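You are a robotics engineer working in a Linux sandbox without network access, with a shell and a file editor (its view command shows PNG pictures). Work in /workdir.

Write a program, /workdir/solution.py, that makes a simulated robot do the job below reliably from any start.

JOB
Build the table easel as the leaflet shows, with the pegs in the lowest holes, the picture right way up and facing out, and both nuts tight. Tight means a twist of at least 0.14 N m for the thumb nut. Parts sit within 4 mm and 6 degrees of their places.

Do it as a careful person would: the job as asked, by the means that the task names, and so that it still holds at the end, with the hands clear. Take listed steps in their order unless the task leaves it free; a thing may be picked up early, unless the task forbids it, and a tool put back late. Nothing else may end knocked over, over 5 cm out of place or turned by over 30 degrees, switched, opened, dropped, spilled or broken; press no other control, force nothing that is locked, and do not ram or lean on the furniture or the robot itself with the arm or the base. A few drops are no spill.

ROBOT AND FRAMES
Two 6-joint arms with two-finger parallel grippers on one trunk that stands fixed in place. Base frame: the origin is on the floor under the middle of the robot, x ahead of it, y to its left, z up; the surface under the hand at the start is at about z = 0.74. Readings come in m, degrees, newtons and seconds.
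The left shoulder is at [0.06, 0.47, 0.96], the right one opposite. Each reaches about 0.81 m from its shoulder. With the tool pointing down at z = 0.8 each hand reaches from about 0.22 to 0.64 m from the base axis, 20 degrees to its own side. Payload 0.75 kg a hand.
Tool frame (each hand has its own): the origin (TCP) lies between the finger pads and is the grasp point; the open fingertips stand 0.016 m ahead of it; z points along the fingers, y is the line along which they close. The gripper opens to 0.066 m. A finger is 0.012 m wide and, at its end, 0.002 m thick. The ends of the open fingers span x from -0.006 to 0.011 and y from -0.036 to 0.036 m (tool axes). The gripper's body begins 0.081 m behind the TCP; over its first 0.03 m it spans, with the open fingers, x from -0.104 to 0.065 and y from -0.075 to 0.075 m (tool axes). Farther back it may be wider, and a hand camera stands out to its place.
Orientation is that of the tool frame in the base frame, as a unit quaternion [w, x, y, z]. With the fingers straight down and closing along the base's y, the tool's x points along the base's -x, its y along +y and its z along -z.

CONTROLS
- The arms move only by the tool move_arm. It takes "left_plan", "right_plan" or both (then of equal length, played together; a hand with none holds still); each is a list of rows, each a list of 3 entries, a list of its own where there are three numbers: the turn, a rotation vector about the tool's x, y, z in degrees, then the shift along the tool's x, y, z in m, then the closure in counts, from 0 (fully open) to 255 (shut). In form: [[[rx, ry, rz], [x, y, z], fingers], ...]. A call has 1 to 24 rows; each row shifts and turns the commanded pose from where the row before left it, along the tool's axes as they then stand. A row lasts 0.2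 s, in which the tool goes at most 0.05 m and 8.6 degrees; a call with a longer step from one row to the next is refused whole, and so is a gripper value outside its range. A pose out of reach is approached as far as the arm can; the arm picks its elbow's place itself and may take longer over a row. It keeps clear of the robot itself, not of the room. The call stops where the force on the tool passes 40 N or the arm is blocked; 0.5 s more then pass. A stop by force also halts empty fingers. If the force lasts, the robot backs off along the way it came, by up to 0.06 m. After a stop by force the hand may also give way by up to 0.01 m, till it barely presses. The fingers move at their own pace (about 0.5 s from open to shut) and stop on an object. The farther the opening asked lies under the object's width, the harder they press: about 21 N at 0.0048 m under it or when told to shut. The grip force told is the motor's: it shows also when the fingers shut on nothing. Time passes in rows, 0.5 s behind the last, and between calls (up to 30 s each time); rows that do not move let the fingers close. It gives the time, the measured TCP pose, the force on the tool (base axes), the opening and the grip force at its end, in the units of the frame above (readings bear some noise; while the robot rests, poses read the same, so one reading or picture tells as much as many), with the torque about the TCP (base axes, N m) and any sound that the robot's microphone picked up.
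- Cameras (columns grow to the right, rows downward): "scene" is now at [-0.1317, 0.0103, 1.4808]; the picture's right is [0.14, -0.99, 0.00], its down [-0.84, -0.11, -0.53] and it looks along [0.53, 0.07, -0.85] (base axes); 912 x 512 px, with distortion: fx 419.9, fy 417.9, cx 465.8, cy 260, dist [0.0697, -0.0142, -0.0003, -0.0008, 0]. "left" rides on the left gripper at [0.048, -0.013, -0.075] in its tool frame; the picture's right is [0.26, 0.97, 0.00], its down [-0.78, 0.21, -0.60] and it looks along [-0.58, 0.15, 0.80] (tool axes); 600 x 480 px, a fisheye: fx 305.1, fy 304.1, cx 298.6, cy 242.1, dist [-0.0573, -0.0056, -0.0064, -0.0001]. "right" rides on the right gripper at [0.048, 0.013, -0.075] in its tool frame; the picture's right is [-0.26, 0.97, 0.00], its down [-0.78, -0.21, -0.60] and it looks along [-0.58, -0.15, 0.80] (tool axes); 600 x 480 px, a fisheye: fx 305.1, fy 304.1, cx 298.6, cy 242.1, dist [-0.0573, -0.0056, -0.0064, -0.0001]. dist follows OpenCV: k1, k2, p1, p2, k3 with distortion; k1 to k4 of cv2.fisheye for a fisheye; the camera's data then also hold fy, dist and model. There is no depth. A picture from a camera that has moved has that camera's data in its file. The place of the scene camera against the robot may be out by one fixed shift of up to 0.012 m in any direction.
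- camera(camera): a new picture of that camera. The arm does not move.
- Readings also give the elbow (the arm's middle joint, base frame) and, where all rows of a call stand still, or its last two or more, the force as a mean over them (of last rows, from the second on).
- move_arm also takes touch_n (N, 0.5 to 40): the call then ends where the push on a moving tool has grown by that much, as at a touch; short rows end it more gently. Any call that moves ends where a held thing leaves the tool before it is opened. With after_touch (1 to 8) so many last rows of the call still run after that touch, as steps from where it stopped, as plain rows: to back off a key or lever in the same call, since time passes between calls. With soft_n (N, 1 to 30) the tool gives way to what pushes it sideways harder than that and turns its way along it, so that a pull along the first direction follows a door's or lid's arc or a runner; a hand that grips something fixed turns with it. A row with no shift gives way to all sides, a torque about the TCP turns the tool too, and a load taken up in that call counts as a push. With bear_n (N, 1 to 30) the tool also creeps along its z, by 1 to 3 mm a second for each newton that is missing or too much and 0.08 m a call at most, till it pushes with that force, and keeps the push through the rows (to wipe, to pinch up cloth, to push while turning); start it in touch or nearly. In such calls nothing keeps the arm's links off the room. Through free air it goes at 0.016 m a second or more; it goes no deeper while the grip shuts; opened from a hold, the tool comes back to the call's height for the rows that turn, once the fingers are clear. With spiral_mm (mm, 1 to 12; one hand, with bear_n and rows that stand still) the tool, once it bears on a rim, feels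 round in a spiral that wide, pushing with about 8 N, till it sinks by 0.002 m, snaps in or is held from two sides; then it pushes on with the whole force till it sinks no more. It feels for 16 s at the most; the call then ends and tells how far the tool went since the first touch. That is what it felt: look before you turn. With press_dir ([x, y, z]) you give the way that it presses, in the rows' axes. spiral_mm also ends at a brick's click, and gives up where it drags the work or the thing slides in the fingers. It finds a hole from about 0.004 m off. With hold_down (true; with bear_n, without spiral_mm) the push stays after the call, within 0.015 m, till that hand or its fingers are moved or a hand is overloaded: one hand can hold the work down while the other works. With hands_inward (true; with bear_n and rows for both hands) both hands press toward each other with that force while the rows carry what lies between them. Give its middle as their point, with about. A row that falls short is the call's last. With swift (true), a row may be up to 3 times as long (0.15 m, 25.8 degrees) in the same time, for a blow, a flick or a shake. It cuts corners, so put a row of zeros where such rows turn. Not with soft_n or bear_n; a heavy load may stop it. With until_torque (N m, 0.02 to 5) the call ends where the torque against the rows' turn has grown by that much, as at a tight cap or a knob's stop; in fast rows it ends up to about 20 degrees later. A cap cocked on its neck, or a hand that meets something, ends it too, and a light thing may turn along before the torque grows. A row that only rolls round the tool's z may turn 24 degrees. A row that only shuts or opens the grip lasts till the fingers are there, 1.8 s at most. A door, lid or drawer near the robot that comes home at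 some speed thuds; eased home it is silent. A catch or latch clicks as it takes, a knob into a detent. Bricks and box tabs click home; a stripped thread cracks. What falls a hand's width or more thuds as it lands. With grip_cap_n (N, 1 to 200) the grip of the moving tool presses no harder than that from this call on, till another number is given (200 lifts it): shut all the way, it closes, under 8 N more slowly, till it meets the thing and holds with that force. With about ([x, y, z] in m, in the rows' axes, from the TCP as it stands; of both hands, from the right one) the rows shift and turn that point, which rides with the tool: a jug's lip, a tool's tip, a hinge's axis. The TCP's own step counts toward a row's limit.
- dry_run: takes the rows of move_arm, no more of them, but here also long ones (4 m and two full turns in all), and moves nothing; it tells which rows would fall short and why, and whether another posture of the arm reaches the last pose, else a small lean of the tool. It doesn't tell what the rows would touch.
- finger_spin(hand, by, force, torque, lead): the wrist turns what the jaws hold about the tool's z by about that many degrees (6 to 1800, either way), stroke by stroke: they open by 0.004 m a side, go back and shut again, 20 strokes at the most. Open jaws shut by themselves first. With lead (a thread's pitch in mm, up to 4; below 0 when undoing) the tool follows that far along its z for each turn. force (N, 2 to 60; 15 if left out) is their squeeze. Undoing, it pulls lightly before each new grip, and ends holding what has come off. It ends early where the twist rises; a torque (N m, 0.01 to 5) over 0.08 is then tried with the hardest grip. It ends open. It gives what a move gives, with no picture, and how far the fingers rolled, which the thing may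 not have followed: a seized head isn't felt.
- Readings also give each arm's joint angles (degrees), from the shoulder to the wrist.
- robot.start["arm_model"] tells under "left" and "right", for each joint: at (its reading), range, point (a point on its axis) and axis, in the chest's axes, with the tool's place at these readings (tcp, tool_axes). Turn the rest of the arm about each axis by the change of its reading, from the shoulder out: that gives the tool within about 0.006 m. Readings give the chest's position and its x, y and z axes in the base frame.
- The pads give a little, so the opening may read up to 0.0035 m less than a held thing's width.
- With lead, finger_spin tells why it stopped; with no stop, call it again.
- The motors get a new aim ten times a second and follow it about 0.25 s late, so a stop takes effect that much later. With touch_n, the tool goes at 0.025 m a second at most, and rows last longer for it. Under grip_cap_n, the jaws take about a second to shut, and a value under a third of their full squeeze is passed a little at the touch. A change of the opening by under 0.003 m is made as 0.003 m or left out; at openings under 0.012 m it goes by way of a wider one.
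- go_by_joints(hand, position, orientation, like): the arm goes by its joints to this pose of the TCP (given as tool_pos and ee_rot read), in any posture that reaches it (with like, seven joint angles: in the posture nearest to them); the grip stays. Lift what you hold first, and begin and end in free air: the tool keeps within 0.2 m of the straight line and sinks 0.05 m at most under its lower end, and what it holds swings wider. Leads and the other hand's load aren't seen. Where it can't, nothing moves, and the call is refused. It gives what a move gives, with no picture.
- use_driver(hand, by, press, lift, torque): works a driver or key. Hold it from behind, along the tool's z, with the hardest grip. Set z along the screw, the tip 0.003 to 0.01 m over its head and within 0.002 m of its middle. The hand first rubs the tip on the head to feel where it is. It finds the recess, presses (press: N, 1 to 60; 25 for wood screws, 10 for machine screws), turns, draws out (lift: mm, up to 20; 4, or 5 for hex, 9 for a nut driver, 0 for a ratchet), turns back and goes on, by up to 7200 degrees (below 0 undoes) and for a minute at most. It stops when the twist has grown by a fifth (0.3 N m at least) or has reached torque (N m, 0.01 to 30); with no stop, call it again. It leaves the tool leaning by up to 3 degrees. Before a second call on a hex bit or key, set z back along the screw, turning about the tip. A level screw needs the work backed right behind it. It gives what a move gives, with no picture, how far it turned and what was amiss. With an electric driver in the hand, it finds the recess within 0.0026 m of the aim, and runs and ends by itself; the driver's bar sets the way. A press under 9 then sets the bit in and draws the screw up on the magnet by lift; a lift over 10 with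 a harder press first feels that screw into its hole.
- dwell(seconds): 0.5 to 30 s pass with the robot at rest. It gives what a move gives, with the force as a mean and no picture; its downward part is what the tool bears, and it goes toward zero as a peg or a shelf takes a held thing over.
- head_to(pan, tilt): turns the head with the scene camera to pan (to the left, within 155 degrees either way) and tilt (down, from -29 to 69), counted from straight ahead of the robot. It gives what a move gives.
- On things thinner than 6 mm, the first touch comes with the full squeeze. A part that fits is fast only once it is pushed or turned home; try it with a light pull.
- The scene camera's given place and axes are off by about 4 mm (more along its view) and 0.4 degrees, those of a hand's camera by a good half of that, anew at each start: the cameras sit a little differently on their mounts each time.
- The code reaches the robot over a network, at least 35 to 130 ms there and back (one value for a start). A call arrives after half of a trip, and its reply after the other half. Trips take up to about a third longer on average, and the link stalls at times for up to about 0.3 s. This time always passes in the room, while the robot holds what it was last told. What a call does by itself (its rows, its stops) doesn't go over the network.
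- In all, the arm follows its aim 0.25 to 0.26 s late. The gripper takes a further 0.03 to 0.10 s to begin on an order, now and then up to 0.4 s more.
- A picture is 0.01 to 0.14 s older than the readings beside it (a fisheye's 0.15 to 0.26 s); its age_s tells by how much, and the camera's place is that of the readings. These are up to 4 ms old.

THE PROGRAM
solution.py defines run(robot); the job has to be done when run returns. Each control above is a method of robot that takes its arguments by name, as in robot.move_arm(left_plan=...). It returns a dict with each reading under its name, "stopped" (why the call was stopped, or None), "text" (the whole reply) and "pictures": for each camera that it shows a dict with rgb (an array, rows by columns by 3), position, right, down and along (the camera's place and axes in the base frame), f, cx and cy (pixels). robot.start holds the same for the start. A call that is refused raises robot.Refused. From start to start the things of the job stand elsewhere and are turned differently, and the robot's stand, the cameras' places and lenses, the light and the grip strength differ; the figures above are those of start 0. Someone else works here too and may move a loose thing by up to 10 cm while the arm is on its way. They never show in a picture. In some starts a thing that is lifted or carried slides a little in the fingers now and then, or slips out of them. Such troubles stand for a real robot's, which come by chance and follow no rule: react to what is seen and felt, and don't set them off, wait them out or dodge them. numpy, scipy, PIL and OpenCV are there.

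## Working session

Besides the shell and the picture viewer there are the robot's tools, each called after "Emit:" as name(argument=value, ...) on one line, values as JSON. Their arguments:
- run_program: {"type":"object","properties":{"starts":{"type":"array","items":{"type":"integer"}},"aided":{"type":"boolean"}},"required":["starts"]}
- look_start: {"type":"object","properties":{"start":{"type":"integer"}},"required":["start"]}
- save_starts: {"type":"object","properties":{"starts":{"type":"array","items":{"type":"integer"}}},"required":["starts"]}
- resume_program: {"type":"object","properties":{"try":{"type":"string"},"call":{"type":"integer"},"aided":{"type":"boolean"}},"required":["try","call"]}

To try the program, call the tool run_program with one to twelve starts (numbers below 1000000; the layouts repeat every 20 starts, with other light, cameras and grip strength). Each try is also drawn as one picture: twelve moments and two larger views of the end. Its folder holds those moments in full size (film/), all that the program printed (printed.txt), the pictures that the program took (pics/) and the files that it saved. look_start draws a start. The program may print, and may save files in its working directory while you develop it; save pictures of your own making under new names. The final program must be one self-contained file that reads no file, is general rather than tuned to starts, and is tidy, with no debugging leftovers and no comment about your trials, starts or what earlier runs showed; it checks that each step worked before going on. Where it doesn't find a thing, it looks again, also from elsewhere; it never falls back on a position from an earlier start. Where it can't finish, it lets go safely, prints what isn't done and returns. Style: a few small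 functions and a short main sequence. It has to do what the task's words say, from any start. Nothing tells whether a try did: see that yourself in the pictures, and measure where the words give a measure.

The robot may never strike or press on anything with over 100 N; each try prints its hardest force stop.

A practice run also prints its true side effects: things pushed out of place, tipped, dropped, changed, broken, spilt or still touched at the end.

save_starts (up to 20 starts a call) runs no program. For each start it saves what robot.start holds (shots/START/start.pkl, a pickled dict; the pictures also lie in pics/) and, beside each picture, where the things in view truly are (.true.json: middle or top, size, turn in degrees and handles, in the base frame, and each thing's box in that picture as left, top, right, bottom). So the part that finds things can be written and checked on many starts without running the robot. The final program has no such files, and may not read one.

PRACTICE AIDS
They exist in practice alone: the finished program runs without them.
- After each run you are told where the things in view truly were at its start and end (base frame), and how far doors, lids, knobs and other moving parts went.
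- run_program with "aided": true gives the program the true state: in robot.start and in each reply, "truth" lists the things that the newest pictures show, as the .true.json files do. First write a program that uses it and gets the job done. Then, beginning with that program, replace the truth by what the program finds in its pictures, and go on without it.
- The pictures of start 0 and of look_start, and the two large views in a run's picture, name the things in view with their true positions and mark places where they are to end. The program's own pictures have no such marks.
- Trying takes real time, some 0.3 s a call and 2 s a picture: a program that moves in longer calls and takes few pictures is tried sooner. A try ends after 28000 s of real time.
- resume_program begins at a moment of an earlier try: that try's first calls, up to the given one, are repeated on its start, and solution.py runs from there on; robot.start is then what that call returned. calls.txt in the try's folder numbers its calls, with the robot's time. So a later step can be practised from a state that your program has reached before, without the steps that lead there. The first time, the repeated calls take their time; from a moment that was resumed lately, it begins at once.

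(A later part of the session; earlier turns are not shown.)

```bash
cd /workdir; cat src/g_plan.py src/h_hand.py
```

```text
# ---------------------------------------------------------------- planning

Grasp = namedtuple("Grasp", "T width cost")
LIFT, HOPELESS = Z * 40, 1000


def pinches(points, closing, toward, leans, width, reach, sides=(1, -1), cost=0):
    """Grasps as tool poses in a part's frame. The fingertips pass the point by reach; the middle is best."""
    return [Grasp(aimed(point, at(turn(closing * lean), toward), closing * side) @ pose(Z * reach - PAD), width,
                  cost + abs(point[1]) / 30) for point, lean, side in product(points, leans, sides)]


TILTS, SLANTS = np.r_[-75:76:15, -52, 52, -67, 67], (-30, 0, 30)
GRASPS = {
    BASE: pinches([at(BEAM, -Z * 12)], BEAM[:3, 0], -BEAM[:3, 2], range(-45, 46, 15), 40, 4),
    UPRIGHT: [g for closing, toward, side in ((Y, X, -1), (X, Y, 1))
              for g in pinches([Z * 100, Z * 135], closing, toward, range(-45, 46, 15), 16, 5, [side])],
    PEG: pinches([Z * 11], Y, -Z, np.arange(0, 91, 7.5), 16, 4) + pinches([-Z * 16], Y, Z, (0, 20, 40), 5.9, 4, cost=5),
    POT: pinches([Z * 34], Y, -Z, range(0, 61, 15), 45.5, 5) + pinches([Z * 30], Y, -Z, range(75, 121, 15), 45.5, 5, cost=2),
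    NUT: pinches([Z * 11], Y, -Z, range(0, 91, 6), 27.5, 4) + pinches([Z * 8], Y, Z, range(0, 61, 20), 27.5, 3, cost=5),
    LEDGE: pinches(box([-10.3], range(-90, 91, 15), [9]), X, -Z, TILTS, 53, 3)
    + pinches(box([-10.3], (-45, 0, 45), [10]), unit(X - Z * 0.12), -Z - X * 0.12, [0], 53, 3, cost=3)
    + pinches(box([-10.3], (-25, 25), [7]), X, Z, SLANTS, 53, 3, cost=8)
    + pinches(box([5], (-25, 25), [8]), Z, -X, SLANTS, 16, 4, cost=8),
    CLAMP: pinches(box([-8.5], range(-75, 76, 15), [7]), X, -Z, TILTS, 49, 3)
    + pinches(box([-8.5], (-25, 25), [6]), X, Z, SLANTS, 49, 3, cost=8)
    + pinches(box([5], (-25, 25), [6.75]), Z, -X, SLANTS, 13.5, 4, cost=8),
    RAIL: pinches(box([0], range(-70, 71, 14), [7]), X, -Z, TILTS, 22, 3) + pinches([Z * 6], Z, X, TILTS, 12, 4),
    CANVAS: pinches(box([0], (-80, -25, 0, 25, 80), [112]), X, -Z, TILTS, 15, 4)
    + pinches([Z * 15], X, Z, SLANTS, 15, 4, cost=8),
}
ROUND = [turn(Z * angle) for angle in range(0, 360, 15)]
ALIKE = {PEG: ROUND, POT: ROUND, NUT: ROUND, UPRIGHT: ROUND[::12], RAIL: ROUND[::12],
         LEDGE: ROUND[:1], CLAMP: ROUND[:1], CANVAS: ROUND[:1], BASE: ROUND[:1]}


def best_turn(arm, obstacles, shape, grasp, T, way, least=1.5):
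    """The cost of a grasp at a part that is at T and moves by way, and the cheapest of the part's symmetries.
    The open jaws need the least room; under 1.5 mm it costs dearly."""
    options, best = [], (np.inf, None)
    for S in ALIKE[shape]:
        tool = T @ S @ grasp.T
        if arm.solve(tool) is not None:
            postures = [arm.solve(P) for P in (tool, tool @ pose(-Z * 35), pose(way / 2) @ tool, pose(way) @ tool)]
            if all(q is not None for q in postures):
                options.append((40 / (min(map(slack, postures)) + 1), S, postures))
    for cost, S, postures in sorted(options, key=lambda option: option[0]):
        worst = 0
        for q in postures:
            if cost + worst < best[0]:
                body = arm.body(q, grasp.width + 9)
                bulk, jaws = obstacles.gap(body[:3]), obstacles.gap(body[3:])
                cramp = 10 / jaws if jaws > 1.5 else 70 - 20 * jaws + 20 * rng.random()
                worst = max(worst, 50 / bulk + cramp if bulk > 3 and jaws > least else np.inf)
        if cost + worst < best[0]:
            best = cost + worst, S
    return best


def way_out(obstacles, part):
    """The straight move that frees a part: lengthwise if it sticks in or on something, else up."""
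    axis = part.T[:3, 2]

    def gap(length):
        return obstacles.gap([(part.shape, pose(axis * length) @ part.T)])

    if gap(0) > -2 or (axis[2] < 0.9 and part.shape is not PEG):
        return LIFT
    return axis * next((length for length in range(32, 240, 8) if gap(length) > 5 or part.shape is PEG), 32)


def meeting(obstacles, shape, giving, taking):
    """The cost of passing a part from one (arm, grasp) to another, and the pose in the air where that is done."""
    (giver, first), (taker, second) = giving, taking
    best, brink = (np.inf, None), giver.cell.brink
    hands = Obstacles(giver.grasper(first.T, first.width + 12) + giver.grasper(first.T @ pose(-Z * 20), first.width + 12))
    gap = min(hands.gap(taker.grasper(second.T @ pose(-Z * back), second.width + 16)) for back in (0, 20))
    for _ in range(40 if gap > 7 else 0):
        wanted = [rng.normal((0.4, -0.8 * arm.side, -0.3), 0.35) for arm in (giver, taker)]
        spot, axes = rng.uniform((max(240, brink), -130, 880), (470, 130, 1130)), [first.T[:3, 2], rng.normal(second.T[:3, 2], 0.2)]
        T = aimed(spot, np.subtract(*wanted), np.add(*wanted)) @ inv(aimed(first.T[:3, 3], np.subtract(*axes), np.add(*axes)))
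        postures = [(arm, arm.solve(T @ grasp.T @ pose(-Z * back))) for arm, grasp in ((giver, first), (taker, second)) for back in (0, 40)]
        if all(q is not None for _, q in postures):
            x, _, z = at(T, shape.middle)
            cost = 60 / (min(slack(q) for _, q in postures) + 1) + 20 / gap + max(0, brink - x) / 10 + (z - 900) / 100
            if cost < best[0] and all(obstacles.gap(arm.body(q, OPEN) + [(shape, T)]) > 25 for arm, q in postures):
                best = cost, T
    return best


def handovers(picks, places, shape, copies):
    """Chains of (arm, grasp) from a pick to a place, cheapest first: from hand to hand, or else there and back."""
    def priced(chains, count):
        options = [(sum(grasp.cost + 8 for _, grasp in legs) - 8 + rng.random(), legs) for legs in chains]
        return sorted(options, key=lambda option: option[0])[:count]

    def turned(grasp):
        return [grasp._replace(T=S @ grasp.T) for S in ALIKE[shape]]

    def best(options, arm):
        return sorted((grasp for (user, _), grasp in options.items() if user is arm), key=lambda grasp: grasp.cost)

    once, twice, spares = [], [], [turned(grasp._replace(cost=grasp.cost + 5)) for grasp in GRASPS[shape]]
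    for arm in dict.fromkeys(arm for arm, _ in picks):
        other, firsts, lasts = arm.cell.other(arm), best(picks, arm), best(places, arm)
        once += [[(arm, first), (other, last)] for first, place in product(firsts, best(places, other)) for last in turned(place)]
        twice += [[(arm, drawn(firsts[:8])), (other, drawn(drawn(spares))), (arm, drawn(turned(drawn(lasts[:8]))))]
                  for _ in range(800 * bool(lasts))]
    return sorted(priced(once * copies, 3000) + priced(twice, 800), key=lambda option: option[0])


def plan(cell, part, goal, way):
    """How to get a part to its goal: the cost, a chain of (arm, grasp), and the poses where the part is passed on.
    A hopeless plan only picks the part up."""
    shape, obstacles, picks, places = part.shape, cell.obstacles(None, part), {}, {}
    holder, out = cell.holder, way_out(obstacles, part)
    if holder:
        picks[holder, None] = grasp = Grasp(inv(holder.load), holder.width, 0)
        cost, S = best_turn(holder, obstacles, shape, grasp, goal, way)
        if S is not None:
            return cost, [(holder, grasp)], []
    for arm, (k, grasp) in product(cell.arms, enumerate(GRASPS[shape])):
        cost, S = (0, None) if holder else best_turn(arm, obstacles, shape, grasp, part.T, out, -3.5)
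        if S is not None:
            picks[arm, k] = Grasp(S @ grasp.T, grasp.width, cost + grasp.cost)
        cost, S = best_turn(arm, obstacles, shape, grasp, goal, way)
        if S is not None:
            places[arm, k] = grasp._replace(cost=cost + grasp.cost)
    plans = [(grasp.cost + places[key].cost, [(key[0], grasp)], []) for key, grasp in picks.items() if key in places]
    for tried, (cost, legs) in enumerate(handovers(picks, places, shape, 4 if holder else 1)):
        if plans and (tried > 300 or cost > min(option[0] for option in plans)):
            break
        spots = []
        for giving, taking in zip(legs, legs[1:]):
            extra, T = meeting(obstacles, shape, giving, taking) if cost < np.inf else (0, None)
            cost, spots = cost + extra, spots + [T]
        if cost < np.inf:
            plans.append((cost, legs, spots))
    if not holder:
        plans += [(HOPELESS + grasp.cost + 5 * rng.random(), [(arm, grasp)], []) for (arm, _), grasp in picks.items()]
    if not plans:
        raise Trouble("no grasp serves")
    return min(plans, key=lambda option: option[0])


# ---------------------------------------------------------------- handling

EMPTY = 1.5
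SHIFTED, SLID, SLIPPED = (1.5, 1.5, 1.5, 2, 2, 2), (1.2, 0.1, 1.2, 0.3, 2.5, 0.3), (0.5, 0.1, 0.5, 0.3, 1.2, 0.3)
NUDGED, ROCKED = (1, 1, 0, 0, 0, 0.5), (0, 0, 0.05, 0.15, 0.2, 0.2)


def sight(cell, arms, part, sigma, *others):
    """Looks at a part that may have moved by about sigma, on the table or in the fingers. Gives the shares, its own last."""
    held = cell.holder and cell.holder.held is part
    shares = cell.look(arms, *others, ([part], [(cell.holder.clasp if held else part, sigma)]))
    if shares[-1] < (0.55 if not part.shape.black else 0.4 if held else 0.2):
        raise Trouble("it is not where it was")
    return shares


def way_back(arm, T, width):
    """The shift in the tool's frame, straight back or aslant, that best gets the hand clear from this pose."""
    obstacles = arm.cell.obstacles(arm)

    def room(shift):
        postures = [arm.solve(T @ pose(shift * share)) for share in (0.3, 0.6, 1)]
        if any(q is None for q in postures):
            return -np.inf
        *near, far = (obstacles.gap(arm.body(q, width)) for q in postures)
        return 3 * min(*near, 4) + min(far, 16) + min(slack(postures[-1]), 4) - abs(shift[0]) / 30

    return max((at(turn(Y * angle), -Z * length) for length in (35, 48) for angle in range(-45, 46, 15)), key=room)


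def pick(cell, arm, part, grasp, force):
    """Grips a part, from where it lies or from the other hand, and lifts it."""
    giver, obstacles = cell.holder, cell.obstacles(arm, part)
    way, planned, arms = way_out(obstacles, part), part.T, [arm, giver] if giver else [arm]
    opening = max(np.minimum(OPEN, grasp.width + np.arange(4, 22, 2)),
                  key=lambda w: min(obstacles.gap(arm.grasper(part.T @ grasp.T, w)), (w - grasp.width) / 2))
    arm.grip(opening)
    back = way_back(arm, part.T @ grasp.T, opening)
    arm.travel(arm.posture(part.T @ grasp.T @ pose(back)))
    for share, sigma in ((0.45, SLID if giver else SHIFTED), (0, SLIPPED if giver else 0.4)):
        sight(cell, arms, part, sigma)
        if not giver and any(norm((stray.T - part.T)[:3, 3]) < 250 for stray in cell.strays):
            raise Trouble("a thing beside it has been moved")
        if norm(spin_of(inv(planned) @ part.T)) > 12 or obstacles.gap(arm.grasper(part.T @ grasp.T, opening)[:2]) < 1:
            raise Trouble("it does not lie as it seemed")
        arm.settle(part.T @ grasp.T @ pose(back * share), PAD, 1 + 2 * share)
    if norm(at(inv(part.T @ grasp.T) @ arm.hand.T, PAD) - PAD) > 4:
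        raise Trouble("the fingers do not get at it")
    arm.rest()
    arm.grip(0, force)
    if abs(arm.width + 1.5 - grasp.width) > 4 or arm.width < EMPTY:
        raise Trouble("the fingers missed it")
    arm.hold(part, grasp.T)
    if giver:
        giver.held = None
        withdraw(giver)
    else:
        cell.taken_from = [part.T] if way is LIFT else []
        arm.slide(pose(way) @ arm.hand.T, 5)
    sight(cell, arms, part, SLID)


def withdraw(arm, margin=12):
    arm.grip(min(OPEN, arm.width + margin))
    arm.slide(arm.hand.T @ pose(way_back(arm, arm.hand.T, arm.width)))


def put_down(cell, arm):
    """Lays the held part back where it lay, or else on a free spot of the board, as level as the grip allows."""
    part, shape, load, options = arm.held, arm.held.shape, arm.load, []
    obstacles, places = cell.obstacles(arm, part), [(pose(Z) @ T @ S, 0) for T in cell.taken_from for S in ALIKE[shape]]
    for (spin, _), _ in product(RESTS[shape], range(1500)):
        tilt = rng.normal(size=3) * rng.choice((0, 0, 10, 30)) * (shape is not CANVAS)
        T = pose(rng.uniform((-130, -370, 0), (130, 370, 0)), Z * rng.uniform(0, 360)) @ turn(tilt) @ turn(spin) @ rng.choice(ALIKE[shape])
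        places.append((cell.board.T @ pose(Z * (1.5 - at(T, shape.corners)[:, 2].min())) @ T, 1 + norm(tilt) / 5))
    for T, cost in places:
        postures = [arm.solve(pose(Z * height) @ T @ inv(load)) for height in (0, 20, 40)]
        if all(q is not None for q in postures):
            room = obstacles.gap(arm.body(postures[0], arm.width + 12))
            if room > 2 and (not cost or obstacles.gap([(shape, pose(Z * 25) @ T)]) > 23):
                options.append((cost + 10 / room + 10 / (min(map(slack, postures)) + 1), T))
    if not options:
        raise Trouble("it cannot be put down")
    T = min(options, key=lambda option: option[0])[1]
    arm.travel(arm.posture(pose(LIFT) @ T @ inv(load)))
    sight(cell, [arm], part, SLIPPED)
    arm.settle(pose(Z * 15) @ T @ inv(arm.load), PAD, 1.5)
    arm.slide(T @ inv(arm.load), 4)
    arm.rest()
    part.lay(cell.board, inv(cell.board.T) @ part.T, SHIFTED)
    arm.held = None
    withdraw(arm)


def fetch(cell, part, goal, way, force):
    """Gets the part into a hand that can bring it to its goal, and gives that arm."""
    cost, legs, spots = plan(cell, part, goal, way)
    log('plan',names(cell)[part],round(cost,1),[(a.name,at(g.T,PAD).round(),g.T[:3,2].round(1)) for a,g in legs])
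    arm, grasp = legs[0]
    cell.park(cell.other(arm))
    if not arm.held:
        pick(cell, arm, part, grasp, force)
    if cost > HOPELESS:
        cell.taken_from = []
        raise Trouble("it has to be laid elsewhere first")
    for (taker, grasp), T in zip(legs[1:], spots):
        arm.travel(arm.posture(T @ inv(arm.load)))
        pick(cell, taker, part, grasp, force)
        cell.park(arm)
        arm = taker
    return arm


def draw_near(cell):
    """Slides the base a little toward the left arm, which would otherwise have to stretch for the far upright."""
    base, obstacles = cell.base, cell.obstacles(None)
    toward = (cell.left.mount - base.T)[:3, 3] * (1, 1, 0)
    cost, arm, grasp = min(((best_turn(arm, obstacles, BASE, grasp, base.T, FLAT)[0], arm, grasp)
                            for arm, grasp in product(cell.arms, GRASPS[BASE])), key=lambda option: option[0])
    log('draw',norm(toward),cost,arm.name,grasp.T[:3,2])
    if norm(toward) < 645 or cost == np.inf:
        return
    arm.grip(grasp.width + 18)
    arm.travel(arm.posture(base.T @ grasp.T @ pose(-Z * 35)))
    for back in (15, 0):
        sight(cell, [arm], base, NUDGED)
        arm.settle(base.T @ grasp.T @ pose(-Z * back), PAD, 1.5)
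    arm.grip(0)
    start = at(arm.hand.T, PAD)
    arm.slide(pose(unit(toward) * 42 + Z * 2) @ arm.hand.T, 4)
    arm.rest()
    base.lay(cell.board, inv(cell.board.T) @ pose((at(arm.hand.T, PAD) - start) * (1, 1, 0)) @ base.T, SNUG)
    withdraw(arm, 18)
    sight(cell, [arm], base, np.multiply(NUDGED, 3))
    log('drawn',six(inv(cell.board.T)@base.T))


def knowledge(view, body, point, radius, scene):
    """What a view tells about the position of the body's edges near the point, as an information matrix."""
    k = view.edges([body], scene).get(body, np.zeros(0, int))
    k = k[norm(at(body.T, body.shape.points[k]) - point, axis=1) < radius]
    _, normals, slope, _ = view.predict(body, k)
    rows = np.einsum("ni,nij->nj", normals, slope[..., :3])
    return rows.T @ rows * min(1, 30 / (len(k) + 1))


def watch(cell, arm, groups, point, radius, tools):
    """Brings the other arm's camera to where it best adds to this arm's, clear of the tool poses to come."""
    helper, own = cell.other(arm), View(cell.lenses[arm.name], arm.eye, arm.bulk)
    swept = [p for T in tools if arm.solve(T) is not None for p in arm.body(arm.solve(T), OPEN, arm.cargo)]
    known = [0.3 * np.eye(3) + sum(knowledge(own, b, point, radius, cell.scene) for b in group) / 2 for group in groups]
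    choice = cell.viewpoints(helper, point, (100 + radius / 2, 260 + radius), cell.obstacles(helper, also=swept), 20, 50)
    ranked = sorted(choice, key=lambda c: sum(np.trace(inv(info + sum(knowledge(c[1], b, point, radius, cell.scene) for b in group)))
                                              for info, group in zip(known, groups)))
    helper.grip(OPEN)
    helper.visit([q for q, _ in ranked])


def behold(cell, groups, point, radius):
    """Brings the cameras of the empty hands to where they best show these groups of bodies near the point."""
    for arm in sorted(cell.arms, key=lambda arm: -norm(arm.mount[:3, 3] - point)):
        if not cell.other(arm).held:
            watch(cell, arm, groups, point, radius, [])
```

```bash
cd /workdir; cat src/i_fit.py
```

```text
# ---------------------------------------------------------------- putting parts in their places

Seat = namedtuple("Seat", "bearer pose entry partners radius")
PLAY = {UPRIGHT: (0.05, 0.05, 0.1, 0.15, 0.12, 0.3), PEG: (0.1, 0.1, 0.4, 0.6, 0.6, 0), NUT: (0.15, 0.15, 0.2, 0.2, 0.2, 0),
        POT: (0.2, 0.2, 0.1, 0.2, 0.2, 0), LEDGE: (0.3, 0.3, 0.15, 0.1, 0.4, 0.15), CANVAS: (0.5, 0.4, 0.15, 0.1, 0.3, 0.2),
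        CLAMP: (0.4, 0.5, 0.15, 0.1, 0.4, 0.2), RAIL: (0.4, 0.6, 0.1, 0.1, 0.3, 0.3)}
CREEPS = {PEG: 2, NUT: 2, CANVAS: 1}


def between(cell, height, ahead=0):
    """The pose midway between the uprights at this height over their feet."""
    right, left = (at(upright.T, Z * height) for upright in cell.uprights)
    return aimed((left + right) / 2, sum(upright.T[:3, 2] for upright in cell.uprights), left - right) @ pose(-X * ahead)


def stir(cell, arms, part, sigma):
    """Looks at a part and at the easel, which it may have pushed about. The fitted parts move within their play,
    and some creep along one axis. Gives the part's matched share."""
    cell.stand.forget(0.85)
    for other in cell.easel:
        other.forget([1 if axis == CREEPS.get(other.shape) else 0.9 for axis in range(6)])
    doubts = [(other, PLAY[other.shape]) for other in cell.easel if other is not part]
    posts = [([other], [(other, play)]) for other, play in doubts if other.shape is UPRIGHT]
    rest = [(other, play) for other, play in doubts if other.shape is not UPRIGHT]
    groups = [([cell.base], [(cell.base, NUDGED)])] + [([other for other, _ in rest], rest + [(cell.stand, ROCKED)])] * bool(rest)
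    shares = sight(cell, arms, part, sigma, *groups, *posts)
    if shares[0] < 0.68 and refit(cell.views, [cell.base] + cell.easel, cell.scene, [(cell.base, np.multiply(NUDGED, 2))]) < 0.5:
        raise Trouble("the base is not where it was")
    return shares[-1]


class Fitting:
    """A held part on the way to its seat. The part may pivot in the fingers; the hand keeps its attitude."""

    def __init__(self, cell, arm, part, seat):
        self.cell, self.arm, self.part, self.seat = cell, arm, part, seat
        self.tip, self.aside, self.origin = Z * part.shape.corners[:, 2].min(), FLAT, cell.base.T[:3, 3]
        goal, obstacles = seat.pose(0), cell.obstacles(None, part)
        for angle in (0, 3, -3):
            grasp = Grasp(inv(arm.pivoted(angle)), arm.width, 0)
            _, S = best_turn(arm, obstacles, part.shape, grasp, goal, goal[:3, 2] * (seat.entry + 15))
            if S is not None:
                part.nominal, self.attitude = part.nominal @ inv(S), S @ grasp.T
                return
        raise Trouble("it cannot be put in as it is held")

    @property
    def height(self):
        return (inv(self.seat.pose(0)) @ self.part.T)[2, 3]

    def miss(self, point):
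        """How far this point of the part lies beside its way."""
        return (at(inv(self.seat.pose(self.height)) @ self.part.T, point) - point - self.aside) * (1, 1, 0)

    def tool(self, height, point, bias=FLAT):
        """The tool's pose at which this point of the part is on its way, at that height."""
        T = self.seat.pose(height) @ self.attitude
        return pose(at(self.seat.pose(height), point + self.aside + bias) - at(T @ self.arm.load, point)) @ T

    def move(self, height, point, bias=FLAT):
        self.arm.nudge(self.tool(height, point, bias), at(self.arm.load, point))

    def look(self):
        stir(self.cell, self.cell.arms, self.part, SLIPPED)
        log('   seen %.1f'%self.height,self.miss(self.tip)[:2],spin_of(inv(self.seat.pose(0))@self.part.T),'base',six(inv(self.cell.board.T)@self.cell.base.T)[[0,1,5]])
        if self.height < self.seat.entry and norm(self.cell.base.T[:3, 3] - self.origin) > 15:
            raise Trouble("it pushes the easel along")

    def hover(self):
        """Carries the part to before its seat, as near as is safe, and brings the other camera."""
        arm, seat, obstacles = self.arm, self.seat, self.cell.obstacles(self.arm, self.part)
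        tools = [self.tool(seat.entry + height, self.tip, -X * ahead) for height in (15, 25, 35, 50) for ahead in (0, 15)]
        postures = [q for q in map(arm.solve, tools) if q is not None and slack(q) > 1] or [arm.posture(tools[0])]
        arm.travel(max(postures, key=lambda q: min(obstacles.gap(arm.body(q, arm.width, arm.cargo)), 6)))
        watch(self.cell, arm, ([self.part], seat.partners), seat.pose(seat.entry)[:3, 3], seat.radius,
              [self.tool(h, self.tip) @ pose(-Z * back) for h in (seat.entry, seat.entry / 2, 0) for back in (0, 35)])
        self.look()
        self.origin = self.cell.base.T[:3, 3]

    def line_up(self, height, within):
        """Brings the part before the opening, turned as straight as there is room for."""
        arm, straight, obstacles = self.arm, inv(self.arm.load), self.cell.obstacles(self.arm, self.part)
        for self.attitude in [straight] + line(straight, self.attitude, 3):
            postures = [arm.solve(self.tool(h, self.tip)) for h in (height, 0)]
            if all(q is not None and obstacles.gap(arm.body(q, arm.width)[:3]) > 5 for q in postures):
                break
        if norm(spin_of(self.attitude @ arm.load)) > 5:
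            raise Trouble("it has turned in the fingers")
        arm.settle(self.tool(height, self.tip), at(arm.load, self.tip), within)

    def enter(self):
        """Sets the part against the opening till it goes in, later also a little aside of where that seems to be."""
        entry = self.seat.entry
        self.line_up(entry + 5, 2)
        self.look()
        if self.part.shape is PEG:
            self.arm.grip(0, 5)
        for attempt in range(14):
            self.aside, bias = at(turn(Z * 137.5 * attempt), X * (0.7 + 0.07 * attempt) * (attempt > 1)), FLAT
            self.line_up(entry + 2.5, 1)
            for _ in range(3):
                log('   at %.1f'%self.height,self.miss(self.tip)[:2])
                if norm(self.miss(self.tip)) < 3:
                    self.move(min(self.height, entry) - 5, self.tip, bias)
                    log('   fk %.1f'%self.height,self.miss(self.tip)[:2])
                    bias = np.clip(bias - 0.5 * self.miss(self.tip), -2, 2)
                self.look()
                miss = norm(self.miss(self.tip))
                if self.height < entry - min(3.5, entry / 4) and miss < 4:
                    return
                if miss > 1.8:
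                    break
            self.move(entry + 3, self.tip)
        raise Trouble("it does not go in")

    def lean(self):
        """Sets the canvas's foot forward, where its weight keeps the ledge from rattling the pegs loose."""
        upright, self.aside = self.seat.pose, FLAT
        self.seat = self.seat._replace(pose=lambda height: upright(height) @ pose(-X * 4, Y * 2.6))
        self.arm.settle(self.tool(4, self.tip), at(self.arm.load, self.tip), 0.7)
        self.look()
        self.arm.settle(self.tool(3, self.tip), at(self.arm.load, self.tip), 0.7)

    def follow_hole(self):
        """Lets a peg pivot in the fingers so that its tip stays in the hole."""
        clasp = self.arm.clasp
        lever = np.cross(clasp.T[:3, 1], at(self.part.T, self.tip) - clasp.T[:3, 3]) * RAD
        Frame.error[clasp.slot][4] -= self.seat.pose(0)[:3, :3] @ self.miss(self.tip) @ lever / (lever @ lever)

    def push_home(self):
        """Slides the part on, in long steps while it runs and short ones while it binds."""
        step, stalls, bias = 6, 0, FLAT
        while self.height > 1 + stalls / 2:
            before, clasp = self.height, at(inv(self.part.T) @ self.arm.clasp.T, FLAT)
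            self.move(max(before - step, -3), clasp, bias)
            log('   fk %.1f'%self.height,self.miss(clasp)[:2])
            bias = np.clip(0.7 * bias - 0.5 * self.miss(clasp), -2, 2)
            if self.part.shape is PEG:
                self.follow_hole()
            self.look()
            runs = before - self.height > 0.5 * min(step, before)
            step, stalls = (min(2 * step, 45), 0) if runs else (6, stalls + 1)
            if stalls > 5 or norm(self.miss(self.tip)) > 6:
                raise Trouble("it binds")

    def back_out(self):
        if self.arm.width > EMPTY and self.height < self.seat.entry + 15:
            way = self.seat.pose(0)[:3, 2] * (self.seat.entry + 15 - self.height)
            self.arm.slide(pose(way) @ self.arm.hand.T, 5)

    def release(self):
        snap(self.cell,'in')
        T, self.arm.held = self.part.T, None
        self.part.put(self.seat.bearer, inv(self.seat.bearer.T) @ T, 0.3)
        self.arm.rest()
        withdraw(self.arm, 9)
        stir(self.cell, self.cell.arms, self.part, 1)
        self.part.rebase()
        log('final %.1f'%self.height,self.miss(self.tip),spin_of(inv(self.seat.pose(0))@self.part.T),'base',six(inv(self.cell.board.T)@self.cell.base.T))


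def seats(cell):
    """Where each part belongs, in the leaflet's order. A seat's pose is a function of the height over it."""
    def on(parent, T):
        return lambda height: parent.T @ T @ pose(Z * height)

    def across(level, entry, partners, ahead=0):
        return Seat(cell.stand, lambda height: between(cell, level + height, ahead), entry or STUD_TIP - level, partners, 95)

    base, uprights, ledge = cell.base, cell.uprights, PEG_HOLE + 7.6
    return {
        cell.pot: Seat(base, on(base, pose((-80, 0, 7.2))), 13.5, [base], 45),
        **{upright: Seat(cell.stand, on(base, BEAM @ pose((0, y, -MORTISE_DEPTH))), MORTISE_DEPTH, [base], 40)
           for upright, y in zip(uprights, (-60, 60))},
        **{peg: Seat(upright, on(upright, pose((-8, 0, PEG_HOLE), -Y * 90)), 25, [upright], 45)
           for peg, upright in zip(cell.pegs, uprights)},
        cell.ledge: across(ledge, None, uprights),
        cell.canvas: across(ledge + 16, 9, [cell.ledge], 18),
        cell.clamp: across(ledge + 16 + 127, None, uprights),
        cell.rail: across(SHOULDER, None, uprights),
        **{nut: Seat(upright, on(upright, pose(Z * (SHOULDER + 12))), STUD_TIP - SHOULDER - 12, [upright], 30)
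           for nut, upright in zip(cell.nuts, uprights)},
    }


def offset(cell, part):
    """A part's pose in the frame of its seat. The canvas leans, so it is measured at its middle."""
    middle = pose(part.shape.middle * (part is cell.canvas))
    return inv(seats(cell)[part].pose(0) @ middle) @ part.T @ middle


def seated(cell, part):
    """Whether a part is in its seat. A nut may still be high on its stud, and what can be pushed home a little off."""
    T, room = offset(cell, part), {NUT: (3, 3, 8.5), PEG: (3, 3, 12), CANVAS: (6, 12, 4)}.get(part.shape, 4)
    return part in cell.easel and (abs(T[:3, 3]) < room).all() and T[2, 2] > np.cos(12 * RAD)


def mount(cell, part):
    seat = seats(cell)[part]
    goal = seat.pose(0)
    arm = fetch(cell, part, goal, goal[:3, 2] * (seat.entry + 15), 10 if part.shape is POT else 200)
    snap(cell,'held')
    fitting = Fitting(cell, arm, part, seat)
    fitting.hover()
    try:
        fitting.enter()
        if part is cell.canvas:
            fitting.lean()
        if part.shape is not NUT:
            fitting.push_home()
    except Trouble as trouble:
        log('in mount:',trouble,'h %.1f'%fitting.height)
        if fitting.height > 3 or norm(fitting.miss(FLAT)) > 3 or arm.width < EMPTY:
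            fitting.back_out()
            raise
    fitting.release()
    if not seated(cell, part):
        raise Trouble("it does not sit right")
```

```bash
cd /workdir; cat src/j_nut.py src/k_main.py
```

```text
# ---------------------------------------------------------------- tightening

TWISTS = pinches([Z * 12], Y, -Z, range(24, 73, 6), 27.5, 5.5)
NOTCH, TIGHT = 7.5, 0.2


def widest_swing(cell, nut):
    """The arm that can best swing round the nut, and its tool poses in the nut's frame, clockwise."""
    obstacles, swings = cell.obstacles(None, nut), []

    def free(arm, T):
        postures = [arm.solve(nut.T @ pose(Z * height) @ T) for height in (4, -7)]
        return all(q is not None and slack(q) > 4.5 for q in postures) and obstacles.gap(arm.body(postures[1], 42)[:3]) > 8

    for arm, grasp in product(cell.arms, TWISTS):
        flagged = [(free(arm, T), T) for T in (turn(-Z * angle) @ grasp.T for angle in np.arange(0, 360, NOTCH))]
        swings += [(arm, [T for _, T in run][:21]) for ok, run in groupby(flagged * 2, key=lambda f: f[0]) if ok]
    arm, swing = max(swings, key=lambda s: (len(s[1]) - 1) * -s[1][0][2, 2], default=(None, []))
    if len(swing) < 4:
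        raise Trouble("there is no room to turn it")
    return arm, swing


def regrip(cell, arm, nut, swing, force):
    """Swings the open hand back and grips the nut."""
    nearest = np.argmin([norm(spin_of(inv(nut.T @ T) @ arm.hand.T)) for T in swing])
    arm.follow([nut.T @ T for T in swing[nearest::-1]])
    stir(cell, [arm], nut, PLAY[NUT])
    arm.settle(nut.T @ swing[0], PAD, 1.2, 12)
    log('regrip',force,'err',(inv(nut.T)@arm.hand.T@inv(swing[0]))[:3,3],'h %.2f'%offset(cell,nut)[2,3],'base',six(inv(cell.board.T)@cell.base.T)[[0,1,5]])
    arm.rest()
    arm.grip(0, force)
    if not 22 < arm.width < 30:
        raise Trouble("the fingers missed it")


def twist(cell, arm, nut):
    """The torque about the nut's axis, from the mean of some readings of the last joint's."""
    axis, torque = chain(arm.mount, arm.q)[-1][:3, 2], np.array(arm.torque)
    for _ in range(3):
        cell.note(cell.robot.dwell(seconds=0.5))
        torque += arm.torque
    return torque @ axis / 4 / (nut.T[:3, 2] @ axis)


def stroke(cell, arm, nut, swing, hard):
    """Turns the nut, bearing down a little, till the swing ends or the nut resists. Gives how surely it resisted early on:
    2 if its corners forced the jaws open or the easel turned with it, 1 if the wrist lagged under the twist."""
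    regrip(cell, arm, nut, swing, 200 if hard else 8)
    poses = [nut.T @ pose(-Z * min(1, k / 2)) @ T for k, T in enumerate(swing)][1:]
    pace, narrowest = 2 if hard else 7, arm.width
    for first in range(0, len(poses), pace):
        stretch = poses[first:first + pace]
        arm.follow(stretch)
        lag, narrowest = spin_of(inv(arm.hand.T) @ stretch[-1])[2], min(narrowest, arm.width)
        astray = norm(np.cross(at(arm.hand.T, PAD) - at(stretch[-1], PAD), nut.T[:3, 2])) > 3.3
        felt = twist(cell, arm, nut) if hard and lag > 0.7 else 0
        resistance = 2 if arm.width > narrowest + 0.6 or (astray and lag > 0.5) else int(felt > TIGHT)
        log('  felt %.2f'%felt,'w %.1f'%arm.width,'lag %.2f'%lag,'d %.1f'%norm(np.cross(at(arm.hand.T,PAD)-at(stretch[-1],PAD),nut.T[:3,2])),'r',resistance)
        if resistance or astray:
            break
    log('stroke',hard,'deg',NOTCH*min(first+pace,len(poses)),resistance)
    arm.rest()
    arm.grip(42)
    return resistance * (first * NOTCH < 60)


def tighten(cell, nut):
    """Runs a nut down with a light grip, then goes on with the hardest till it resists fresh grips again and again."""
    arm, swing = widest_swing(cell, nut)
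    sweep, sureness = NOTCH * (len(swing) - 1), 0
    log('swing',arm.name,sweep,'lean %.0f'%(np.arccos(-swing[0][2,2])/RAD))
    cell.park(cell.other(arm))
    arm.grip(42)
    arm.travel(arm.posture(nut.T @ swing[0] @ pose(-Z * 25)))
    stir(cell, [arm], nut, PLAY[NUT])
    arm.settle(nut.T @ swing[0], PAD, 2)
    for _ in range(int(480 * offset(cell, nut)[2, 3] / sweep)):
        if offset(cell, nut)[2, 3] > 1.3:
            stroke(cell, arm, nut, swing, False)
    snap(cell,'seated',(swing,))
    for _ in range(int(1200 / sweep) + 8):
        resistance = stroke(cell, arm, nut, swing, True)
        sureness = sureness + resistance if resistance else 0
        if sureness >= 3 and offset(cell, nut)[2, 3] < 2:
            return withdraw(arm, 0)
    raise Trouble("it does not get tight")


# ---------------------------------------------------------------- truing up

RUN_UP, BACK = 14, pose(-Z * 20)


def pusher(arm, obstacles, frame, spot, way):
    """How much room shut fingertips have at best to push along way at a spot of this frame, and the tool's pose there."""
    trunk = Obstacles([(PLATFORM, arm.cell.platform.T)])

    def room(T):
        skew, start = abs(T[:3, 0] @ way), frame @ pose(-way * RUN_UP) @ T
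        postures = [arm.solve(P) for P in (start @ BACK, start, frame @ T) if T[:3, 2] @ way > 0.6 and skew < 0.45]
        if not postures or any(q is None for q in postures):
            return -99
        *far, near = (arm.body(q, 0) for q in postures)
        return min(obstacles.gap(near) + 2.5, obstacles.gap(near[:3] + far[0]) / 2.5, trunk.gap(far[0] + far[1]) / 2 - 6,
                   *(slack(q) / 2 for q in postures), 6 - 6 * skew)

    poses = [aimed(spot, rng.normal(way, 0.5), rng.normal(size=3)) @ pose(X * rng.uniform(-3, 3) - PAD) for _ in range(1500)]
    for spread in (8, 4, 2):
        best = sorted(poses, key=room)[-5:]
        poses = best + [pose(spot, rng.normal(0, spread, 3)) @ pose(-np.array(spot)) @ T for T in best * 20]
    return max(((room(T), T) for T in poses), key=lambda option: option[0])


def advance(cell, arm, tool, distances):
    """Brings shut fingertips to the tool poses for these distances, with a look at the easel before each."""
    arm.grip(0)
    arm.travel(arm.posture(tool(-RUN_UP) @ BACK))
    for distance in distances:
        stir(cell, [arm], cell.ledge, PLAY[LEDGE])
        arm.settle(tool(distance), PAD, 1, 3)
        log('  advance',arm.name,distance,at(inv(tool(distance))@arm.hand.T,PAD)-PAD,'base',six(inv(cell.board.T)@cell.base.T)[[0,1,5]])


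def steady(cell, arm, swept):
    """Holds the base down by a runner, clear of what the other hand will sweep."""
    obstacles = cell.obstacles(None, also=swept)
    room, T = max((pusher(arm, obstacles, cell.base.T, (x, 100 * arm.side, 37), -Z) for x in (-20, -45)), key=lambda o: o[0])
    log('steady',arm.name,room)
    if room < 0.5:
        raise Trouble("the base cannot be held")
    advance(cell, arm, lambda distance: cell.base.T @ pose(-Z * distance) @ T, (-RUN_UP, 4))
    arm.nudge(cell.base.T @ pose(-Z * 8) @ T, PAD)
    arm.press(arm.hand.T, -Z, 12)
    log('  pressed',at(inv(cell.base.T)@arm.hand.T,PAD),cell.robot.last[arm.name+'_contact_force'])


def shove(cell, part, spot, way, beyond):
    """Pushes a part along way, ever harder, till so far beyond where this spot of it belongs. The other hand holds the base."""
    seat, obstacles = seats(cell)[part], cell.obstacles(None, part)
    room, T, arm = max(((*pusher(arm, obstacles, seat.pose(0), spot, way), arm) for arm in cell.arms), key=lambda o: o[0])
    log('shove',names(cell)[part],room,arm.name,T is not None and (T[:3,2],T[:3,0]))
    if room < 0.5:
        raise Trouble("there is no room to push")

    def tool(distance):
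        return seat.pose(0) @ pose(way * distance) @ T

    cell.park(arm)
    steady(cell, cell.other(arm), [p for P in (tool(-RUN_UP) @ BACK, tool(0)) for p in arm.body(arm.posture(P), 0)])
    advance(cell, arm, tool, (-RUN_UP, -RUN_UP))
    reached, depth, miss = -RUN_UP, 0, FLAT
    while reached < beyond and depth < 16 and norm(np.cross(miss, way)) < 6:
        arm.press(tool(min(reached + 4, beyond + 1.5)), seat.pose(0)[:3, :3] @ way, depth)
        miss = at(inv(seat.pose(0)) @ arm.hand.T, PAD) - at(T, PAD)
        reached, depth = miss @ way, depth + 2 * (miss @ way < reached + 1)
        log('  reached %.1f depth %d'%(reached,depth),miss,cell.robot.last[arm.name+'_contact_force'])
    arm.follow([tool(max(min(reached, 0) - 5, -RUN_UP)), tool(-RUN_UP), tool(-RUN_UP) @ BACK])
    withdraw(cell.other(arm), 0)


def gauge(cell, peg):
    """How far a peg stands out of its hole, which shows only from its side. Unseen, it counts as far out."""
    arm, axis = cell.arms[peg is cell.pegs[0]], peg.T[:3, 2]
    arm.grip(OPEN)
    for height in (4, 1, 10):
        guess = inv(peg.parent.T) @ seats(cell)[peg].pose(height) @ turn(-Y * 3)
        peg.put(peg.parent, guess, 0)
        choice = cell.viewpoints(arm, at(peg.T, Z * 9), (100, 220), cell.obstacles(arm), 21, 40, cell.base.T[:3, 1] * arm.side)
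        ranked = sorted(choice, key=lambda c: -len(c[1].edges([peg], cell.scene).get(peg, ())) / norm(c[1].T[:3, 3] - peg.T[:3, 3]) ** 0.5
                        * (1 - abs(unit(c[1].T[:3, 3] - peg.T[:3, 3]) @ axis)))
        arm.visit([q for q, _ in ranked])
        with suppress(Trouble):
            share = stir(cell, [arm], peg, (0.3, 0.3, 5, 0.5, 0.5, 0))
            x, y, out = offset(cell, peg)[:3, 3]
            log('gauge',names(cell)[peg],len(choice),offset(cell,peg)[:3,3],len(cell.views[0].edges([peg],cell.scene).get(peg,())))
            if share > 0.65 and np.hypot(x, y) < 3.5 and out > -2:
                return out
    peg.put(peg.parent, guess, 0)
    return height


def misplaced(cell, tolerance):
    """The pushes that the pegs and the canvas need; they creep when the easel is rocked."""
    pushes = [(peg, (-2.5, 0, 18), -Z, 1.5) for peg in cell.pegs if gauge(cell, peg) > tolerance]
    behold(cell, [[cell.canvas], [cell.ledge]], at(cell.canvas.T, Z * 30), 130)
    stir(cell, cell.arms, cell.canvas, SHIFTED)
    aside = offset(cell, cell.canvas)[1, 3]
    log('canvas',six(offset(cell,cell.canvas)),'meadow',meadow(cell,cell.views,cell.canvas.T))
    return pushes + [(cell.canvas, (0, 89 * np.sign(aside), 35), -Y * np.sign(aside), -1)] * int(abs(aside) > tolerance)


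# ---------------------------------------------------------------- the job

NAMES = {POT: "the pot", UPRIGHT: "an upright", PEG: "a peg", LEDGE: "the ledge", CANVAS: "the canvas",
         CLAMP: "the clamp bar", RAIL: "the head rail", NUT: "a thumb nut"}


def clear_hands(cell):
    """Takes the empty hands away; a hand that has lost its part is empty, too."""
    for arm in cell.arms:
        if arm.held and arm.width < EMPTY:
            arm.held.put(cell.board, inv(cell.board.T) @ arm.held.T, 0)
            cell.scene.remove(arm.held)
            arm.held = None
        if not arm.held and cell.obstacles(arm).gap(arm.body(arm.q, arm.width)) < 10:
            with suppress(Trouble):
                withdraw(arm, max(12, 34 - arm.width) * (arm.width > EMPTY))
        arm.anchor()
    for arm in cell.arms:
        if not arm.held:
            with suppress(Trouble):
                cell.park(arm)


def start_afresh(cell):
    """After trouble: clears the hands and finds the easel anew."""
    clear_hands(cell)
    refit([cell.view()], [cell.base] + cell.easel, cell.scene, [(cell.base, (6, 6, 0, 0, 0, 2))])


def found_at(cell, part, parent, T):
    """Whether a close look from two sides shows the part near this pose."""
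    part.put(parent, inv(parent.T) @ T, 0)
    cell.scene = [other for other in cell.scene if other is not part] + [part]
    behold(cell, [[part]], at(T, part.shape.middle), 100)
    return cell.look(cell.arms, ([part], [(part, SHIFTED)]))[0] > (0.6 if part.shape.black else 0.68)


def relocate(cell, part, places, spread=0):
    """Finds a part at one of these (parent, pose) places or else somewhere near where it was last."""
    last = inv(cell.board.T) @ part.T
    if not any(found_at(cell, part, *place) for place in places):
        part.put(cell.board, last, 0)
        seek(cell, part, at(last, part.shape.middle) + rng.normal(size=3) * spread, 140)


def recover(cell, part, attempt):
    """Finds a part anew: in the hand, where it was last, in its seat, where it lay at first or nearby.
    Every other time a held part is put down."""
    start_afresh(cell)
    seat, arm = seats(cell)[part], cell.holder
    if arm:
        behold(cell, [[part]], at(part.T, part.shape.middle), 100)
        sight(cell, cell.arms, part, SLID)
        cell.park(cell.other(arm))
        if attempt % 2:
            return
        put_down(cell, arm)
    places = [(part.parent, part.T)] * (part in cell.scene)
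    if norm(offset(cell, part)[:2, 3]) < 12:
        places.append((seat.bearer, seat.pose(6 * (part.shape is NUT))))
    if part in cell.homes and norm((inv(cell.board.T @ cell.homes[part]) @ part.T)[:3, 3]) < 60:
        places.append((cell.board, cell.board.T @ cell.homes[part]))
    relocate(cell, part, places, 15 * min(attempt - 1, 5))
    for other in cell.loose:
        if other is not part and Obstacles([(part.shape, part.T)]).gap([(other.shape, other.T)]) < 25:
            refit(cell.views, [other], cell.scene, [(other, SHIFTED)])


def review(cell):
    """Looks for the loose parts that seem to have been moved."""
    for part in cell.strays * (not cell.holder):
        log('stray',names(cell)[part],cell.matches.get(part))
        with suppress(Trouble):
            relocate(cell, part, [(cell.board, part.T)])


def install(cell, part):
    """Puts a part in its place, in several attempts if need be."""
    for attempt in range(12):
        try:
            if attempt or part not in cell.scene:
                recover(cell, part, attempt)
            review(cell)
            if not seated(cell, part):
                mount(cell, part)
            snap(cell,names(cell)[part])
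            if part.shape is NUT:
                tighten(cell, part)
            return
        except Trouble as trouble:
            print(f"Trouble with {NAMES[part.shape]}: {trouble}.")
            log('TROUBLE',trouble); snap(cell,'trouble')
    raise Trouble(f"{NAMES[part.shape]} could not be {'put on and tightened' if part.shape is NUT else 'put in'}")


@contextmanager
def recovering(cell, what):
    """Tells of trouble in a step that is not vital, and goes on."""
    try:
        yield
    except Trouble as trouble:
        print(f"Trouble with {what}: {trouble}.")
        log('TROUBLE',trouble); snap(cell,'trouble')
        start_afresh(cell)


def set_up(cell):
    """Finds the parts and brings the base within easy reach."""
    survey(cell)
    snap(cell,'survey')
    with recovering(cell, "the base"):
        draw_near(cell)


def true_up(cell):
    """Pushes back what has crept till it measures right."""
    for tolerance in (2.4, 2.7, 3, 3.4, 3.8):
        pushes = None
        with recovering(cell, "measuring"):
            pushes = misplaced(cell, tolerance)
        if pushes == []:
            return
        for push in pushes or []:
            with recovering(cell, NAMES[push[0].shape]):
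                shove(cell, *push)


def finish(cell):
    """Puts down what is still held, takes the hands away and tells what is not in its place."""
    for _ in range(3):
        clear_hands(cell)
        if not cell.holder:
            break
        with suppress(Trouble):
            put_down(cell, cell.holder)
    for part in seats(cell):
        T = offset(cell, part)
        if part not in cell.easel or abs(T[:3, 3]).max() > 4 or T[2, 2] < np.cos((12 if part.shape is PEG else 6) * RAD):
            print(f"Not done: {NAMES[part.shape]} is not in its place.")
    if meadow(cell, cell.views, cell.canvas.T) < 0.3:
        print("Not done: the picture does not show the right way up.")


def run(robot):
    Frame.error, Frame.cov = np.zeros(0), np.zeros((0, 0))
    cell = Cell(robot)
    try:
        set_up(cell)
        for part in seats(cell):
            install(cell, part)
            if part.shape is NUT:
                true_up(cell)
    except Trouble as trouble:
        print(f"Not done: {trouble}.")
    finish(cell)
```

```bash
cd /workdir; cat dev/sh.py; cat runs/033_start80/printed.txt; ls runs/033_start80; ls runs/033_start80/pics | wc -l; sed -n 700,905p runs/033_start80/calls.txt | cut -c1-110 | awk 'NR%4==0' | head -60
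```

```text
"sh.py RUN scale crop calls: raw pictures at or after these calls"
import sys,glob,cv2,numpy as np
from tools import grid
d='/workdir/runs/'+sys.argv[1]; s=float(sys.argv[2]); cams=[int(l.split()[0]) for l in open(d+'/calls.txt') if 'camera' in l]
fs=sorted(glob.glob(d+'/pics/*.png'),key=lambda f:int(f.split('/')[-1].split('_')[0])); fs=[f for f in fs if not f.split('/')[-1].startswith('000_')]
P=dict(zip(cams[-len(fs):],fs[-len(cams):])); ims=[]
for k in map(int,sys.argv[4:]):
    k=min(c for c in P if c>=k)
    for j in (k,k+1):
        if j in P and 'scene' not in P[j]:
            im=cv2.imread(P[j])[::-1,::-1]
            if sys.argv[3]=='c': im=im[130:370,160:460]
            im=cv2.resize(im,None,fx=s,fy=s,interpolation=cv2.INTER_CUBIC).copy(); cv2.putText(im,'%d %s'%(j,P[j].split('_')[-1][0]),(4,20),0,.7,(0,255,0),2); ims.append(im)
cv2.imwrite('/workdir/v/a.png',grid(ims,max(1,int(1850/ims[0].shape[1]))))
Trouble with a thumb nut: it does not go in.
Trouble with a thumb nut: it does not go in.
Trouble with a thumb nut: it does not go in.
Trouble with a thumb nut: it does not go in.
calls.txt
film
film.png
pics
printed.txt
solution.py
1168
703 1154.1 s move_arm
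707 1166.6 s move_arm
711 1176.4 s move_arm
715 1187.9 s move_arm
719 1191.4 s move_arm
723 1193.0 s camera
727 1197.7 s move_arm
731 1200.7 s move_arm
735 1204.4 s move_arm
739 1207.5 s move_arm
743 1211.1 s move_arm
747 1213.4 s camera
751 1216.5 s camera
755 1220.2 s move_arm
759 1223.3 s move_arm
763 1226.3 s move_arm
767 1229.8 s move_arm
771 1233.9 s move_arm
775 1237.1 s move_arm
779 1238.7 s camera
783 1243.4 s move_arm
787 1246.6 s move_arm
791 1250.3 s move_arm
795 1253.5 s move_arm
799 1256.6 s move_arm
803 1259.9 s move_arm
807 1263.0 s move_arm
811 1266.3 s move_arm
815 1269.2 s move_arm
819 1271.9 s move_arm
823 1275.0 s move_arm
827 1278.1 s move_arm
831 1279.8 s camera
835 1284.6 s move_arm
839 1289.3 s move_arm
843 1293.6 s move_arm
847 1297.6 s move_arm
851 1300.7 s move_arm
855 1303.7 s move_arm
859 1306.7 s move_arm
863 1309.8 s move_arm
867 1311.4 s camera
871 1316.1 s move_arm
875 1317.7 s camera
879 1320.5 s camera
883 1323.6 s camera
887 1328.3 s move_arm
891 1329.9 s camera
895 1333.2 s camera
899 1338.6 s go_by_joints
903 1354.6 s move_arm
```

```bash
cd /workdir/dev; export OMP_NUM_THREADS=1; python sh.py 033_start80 2 c 723 778 830 874 1100 1380
```

```text
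(no output)
```

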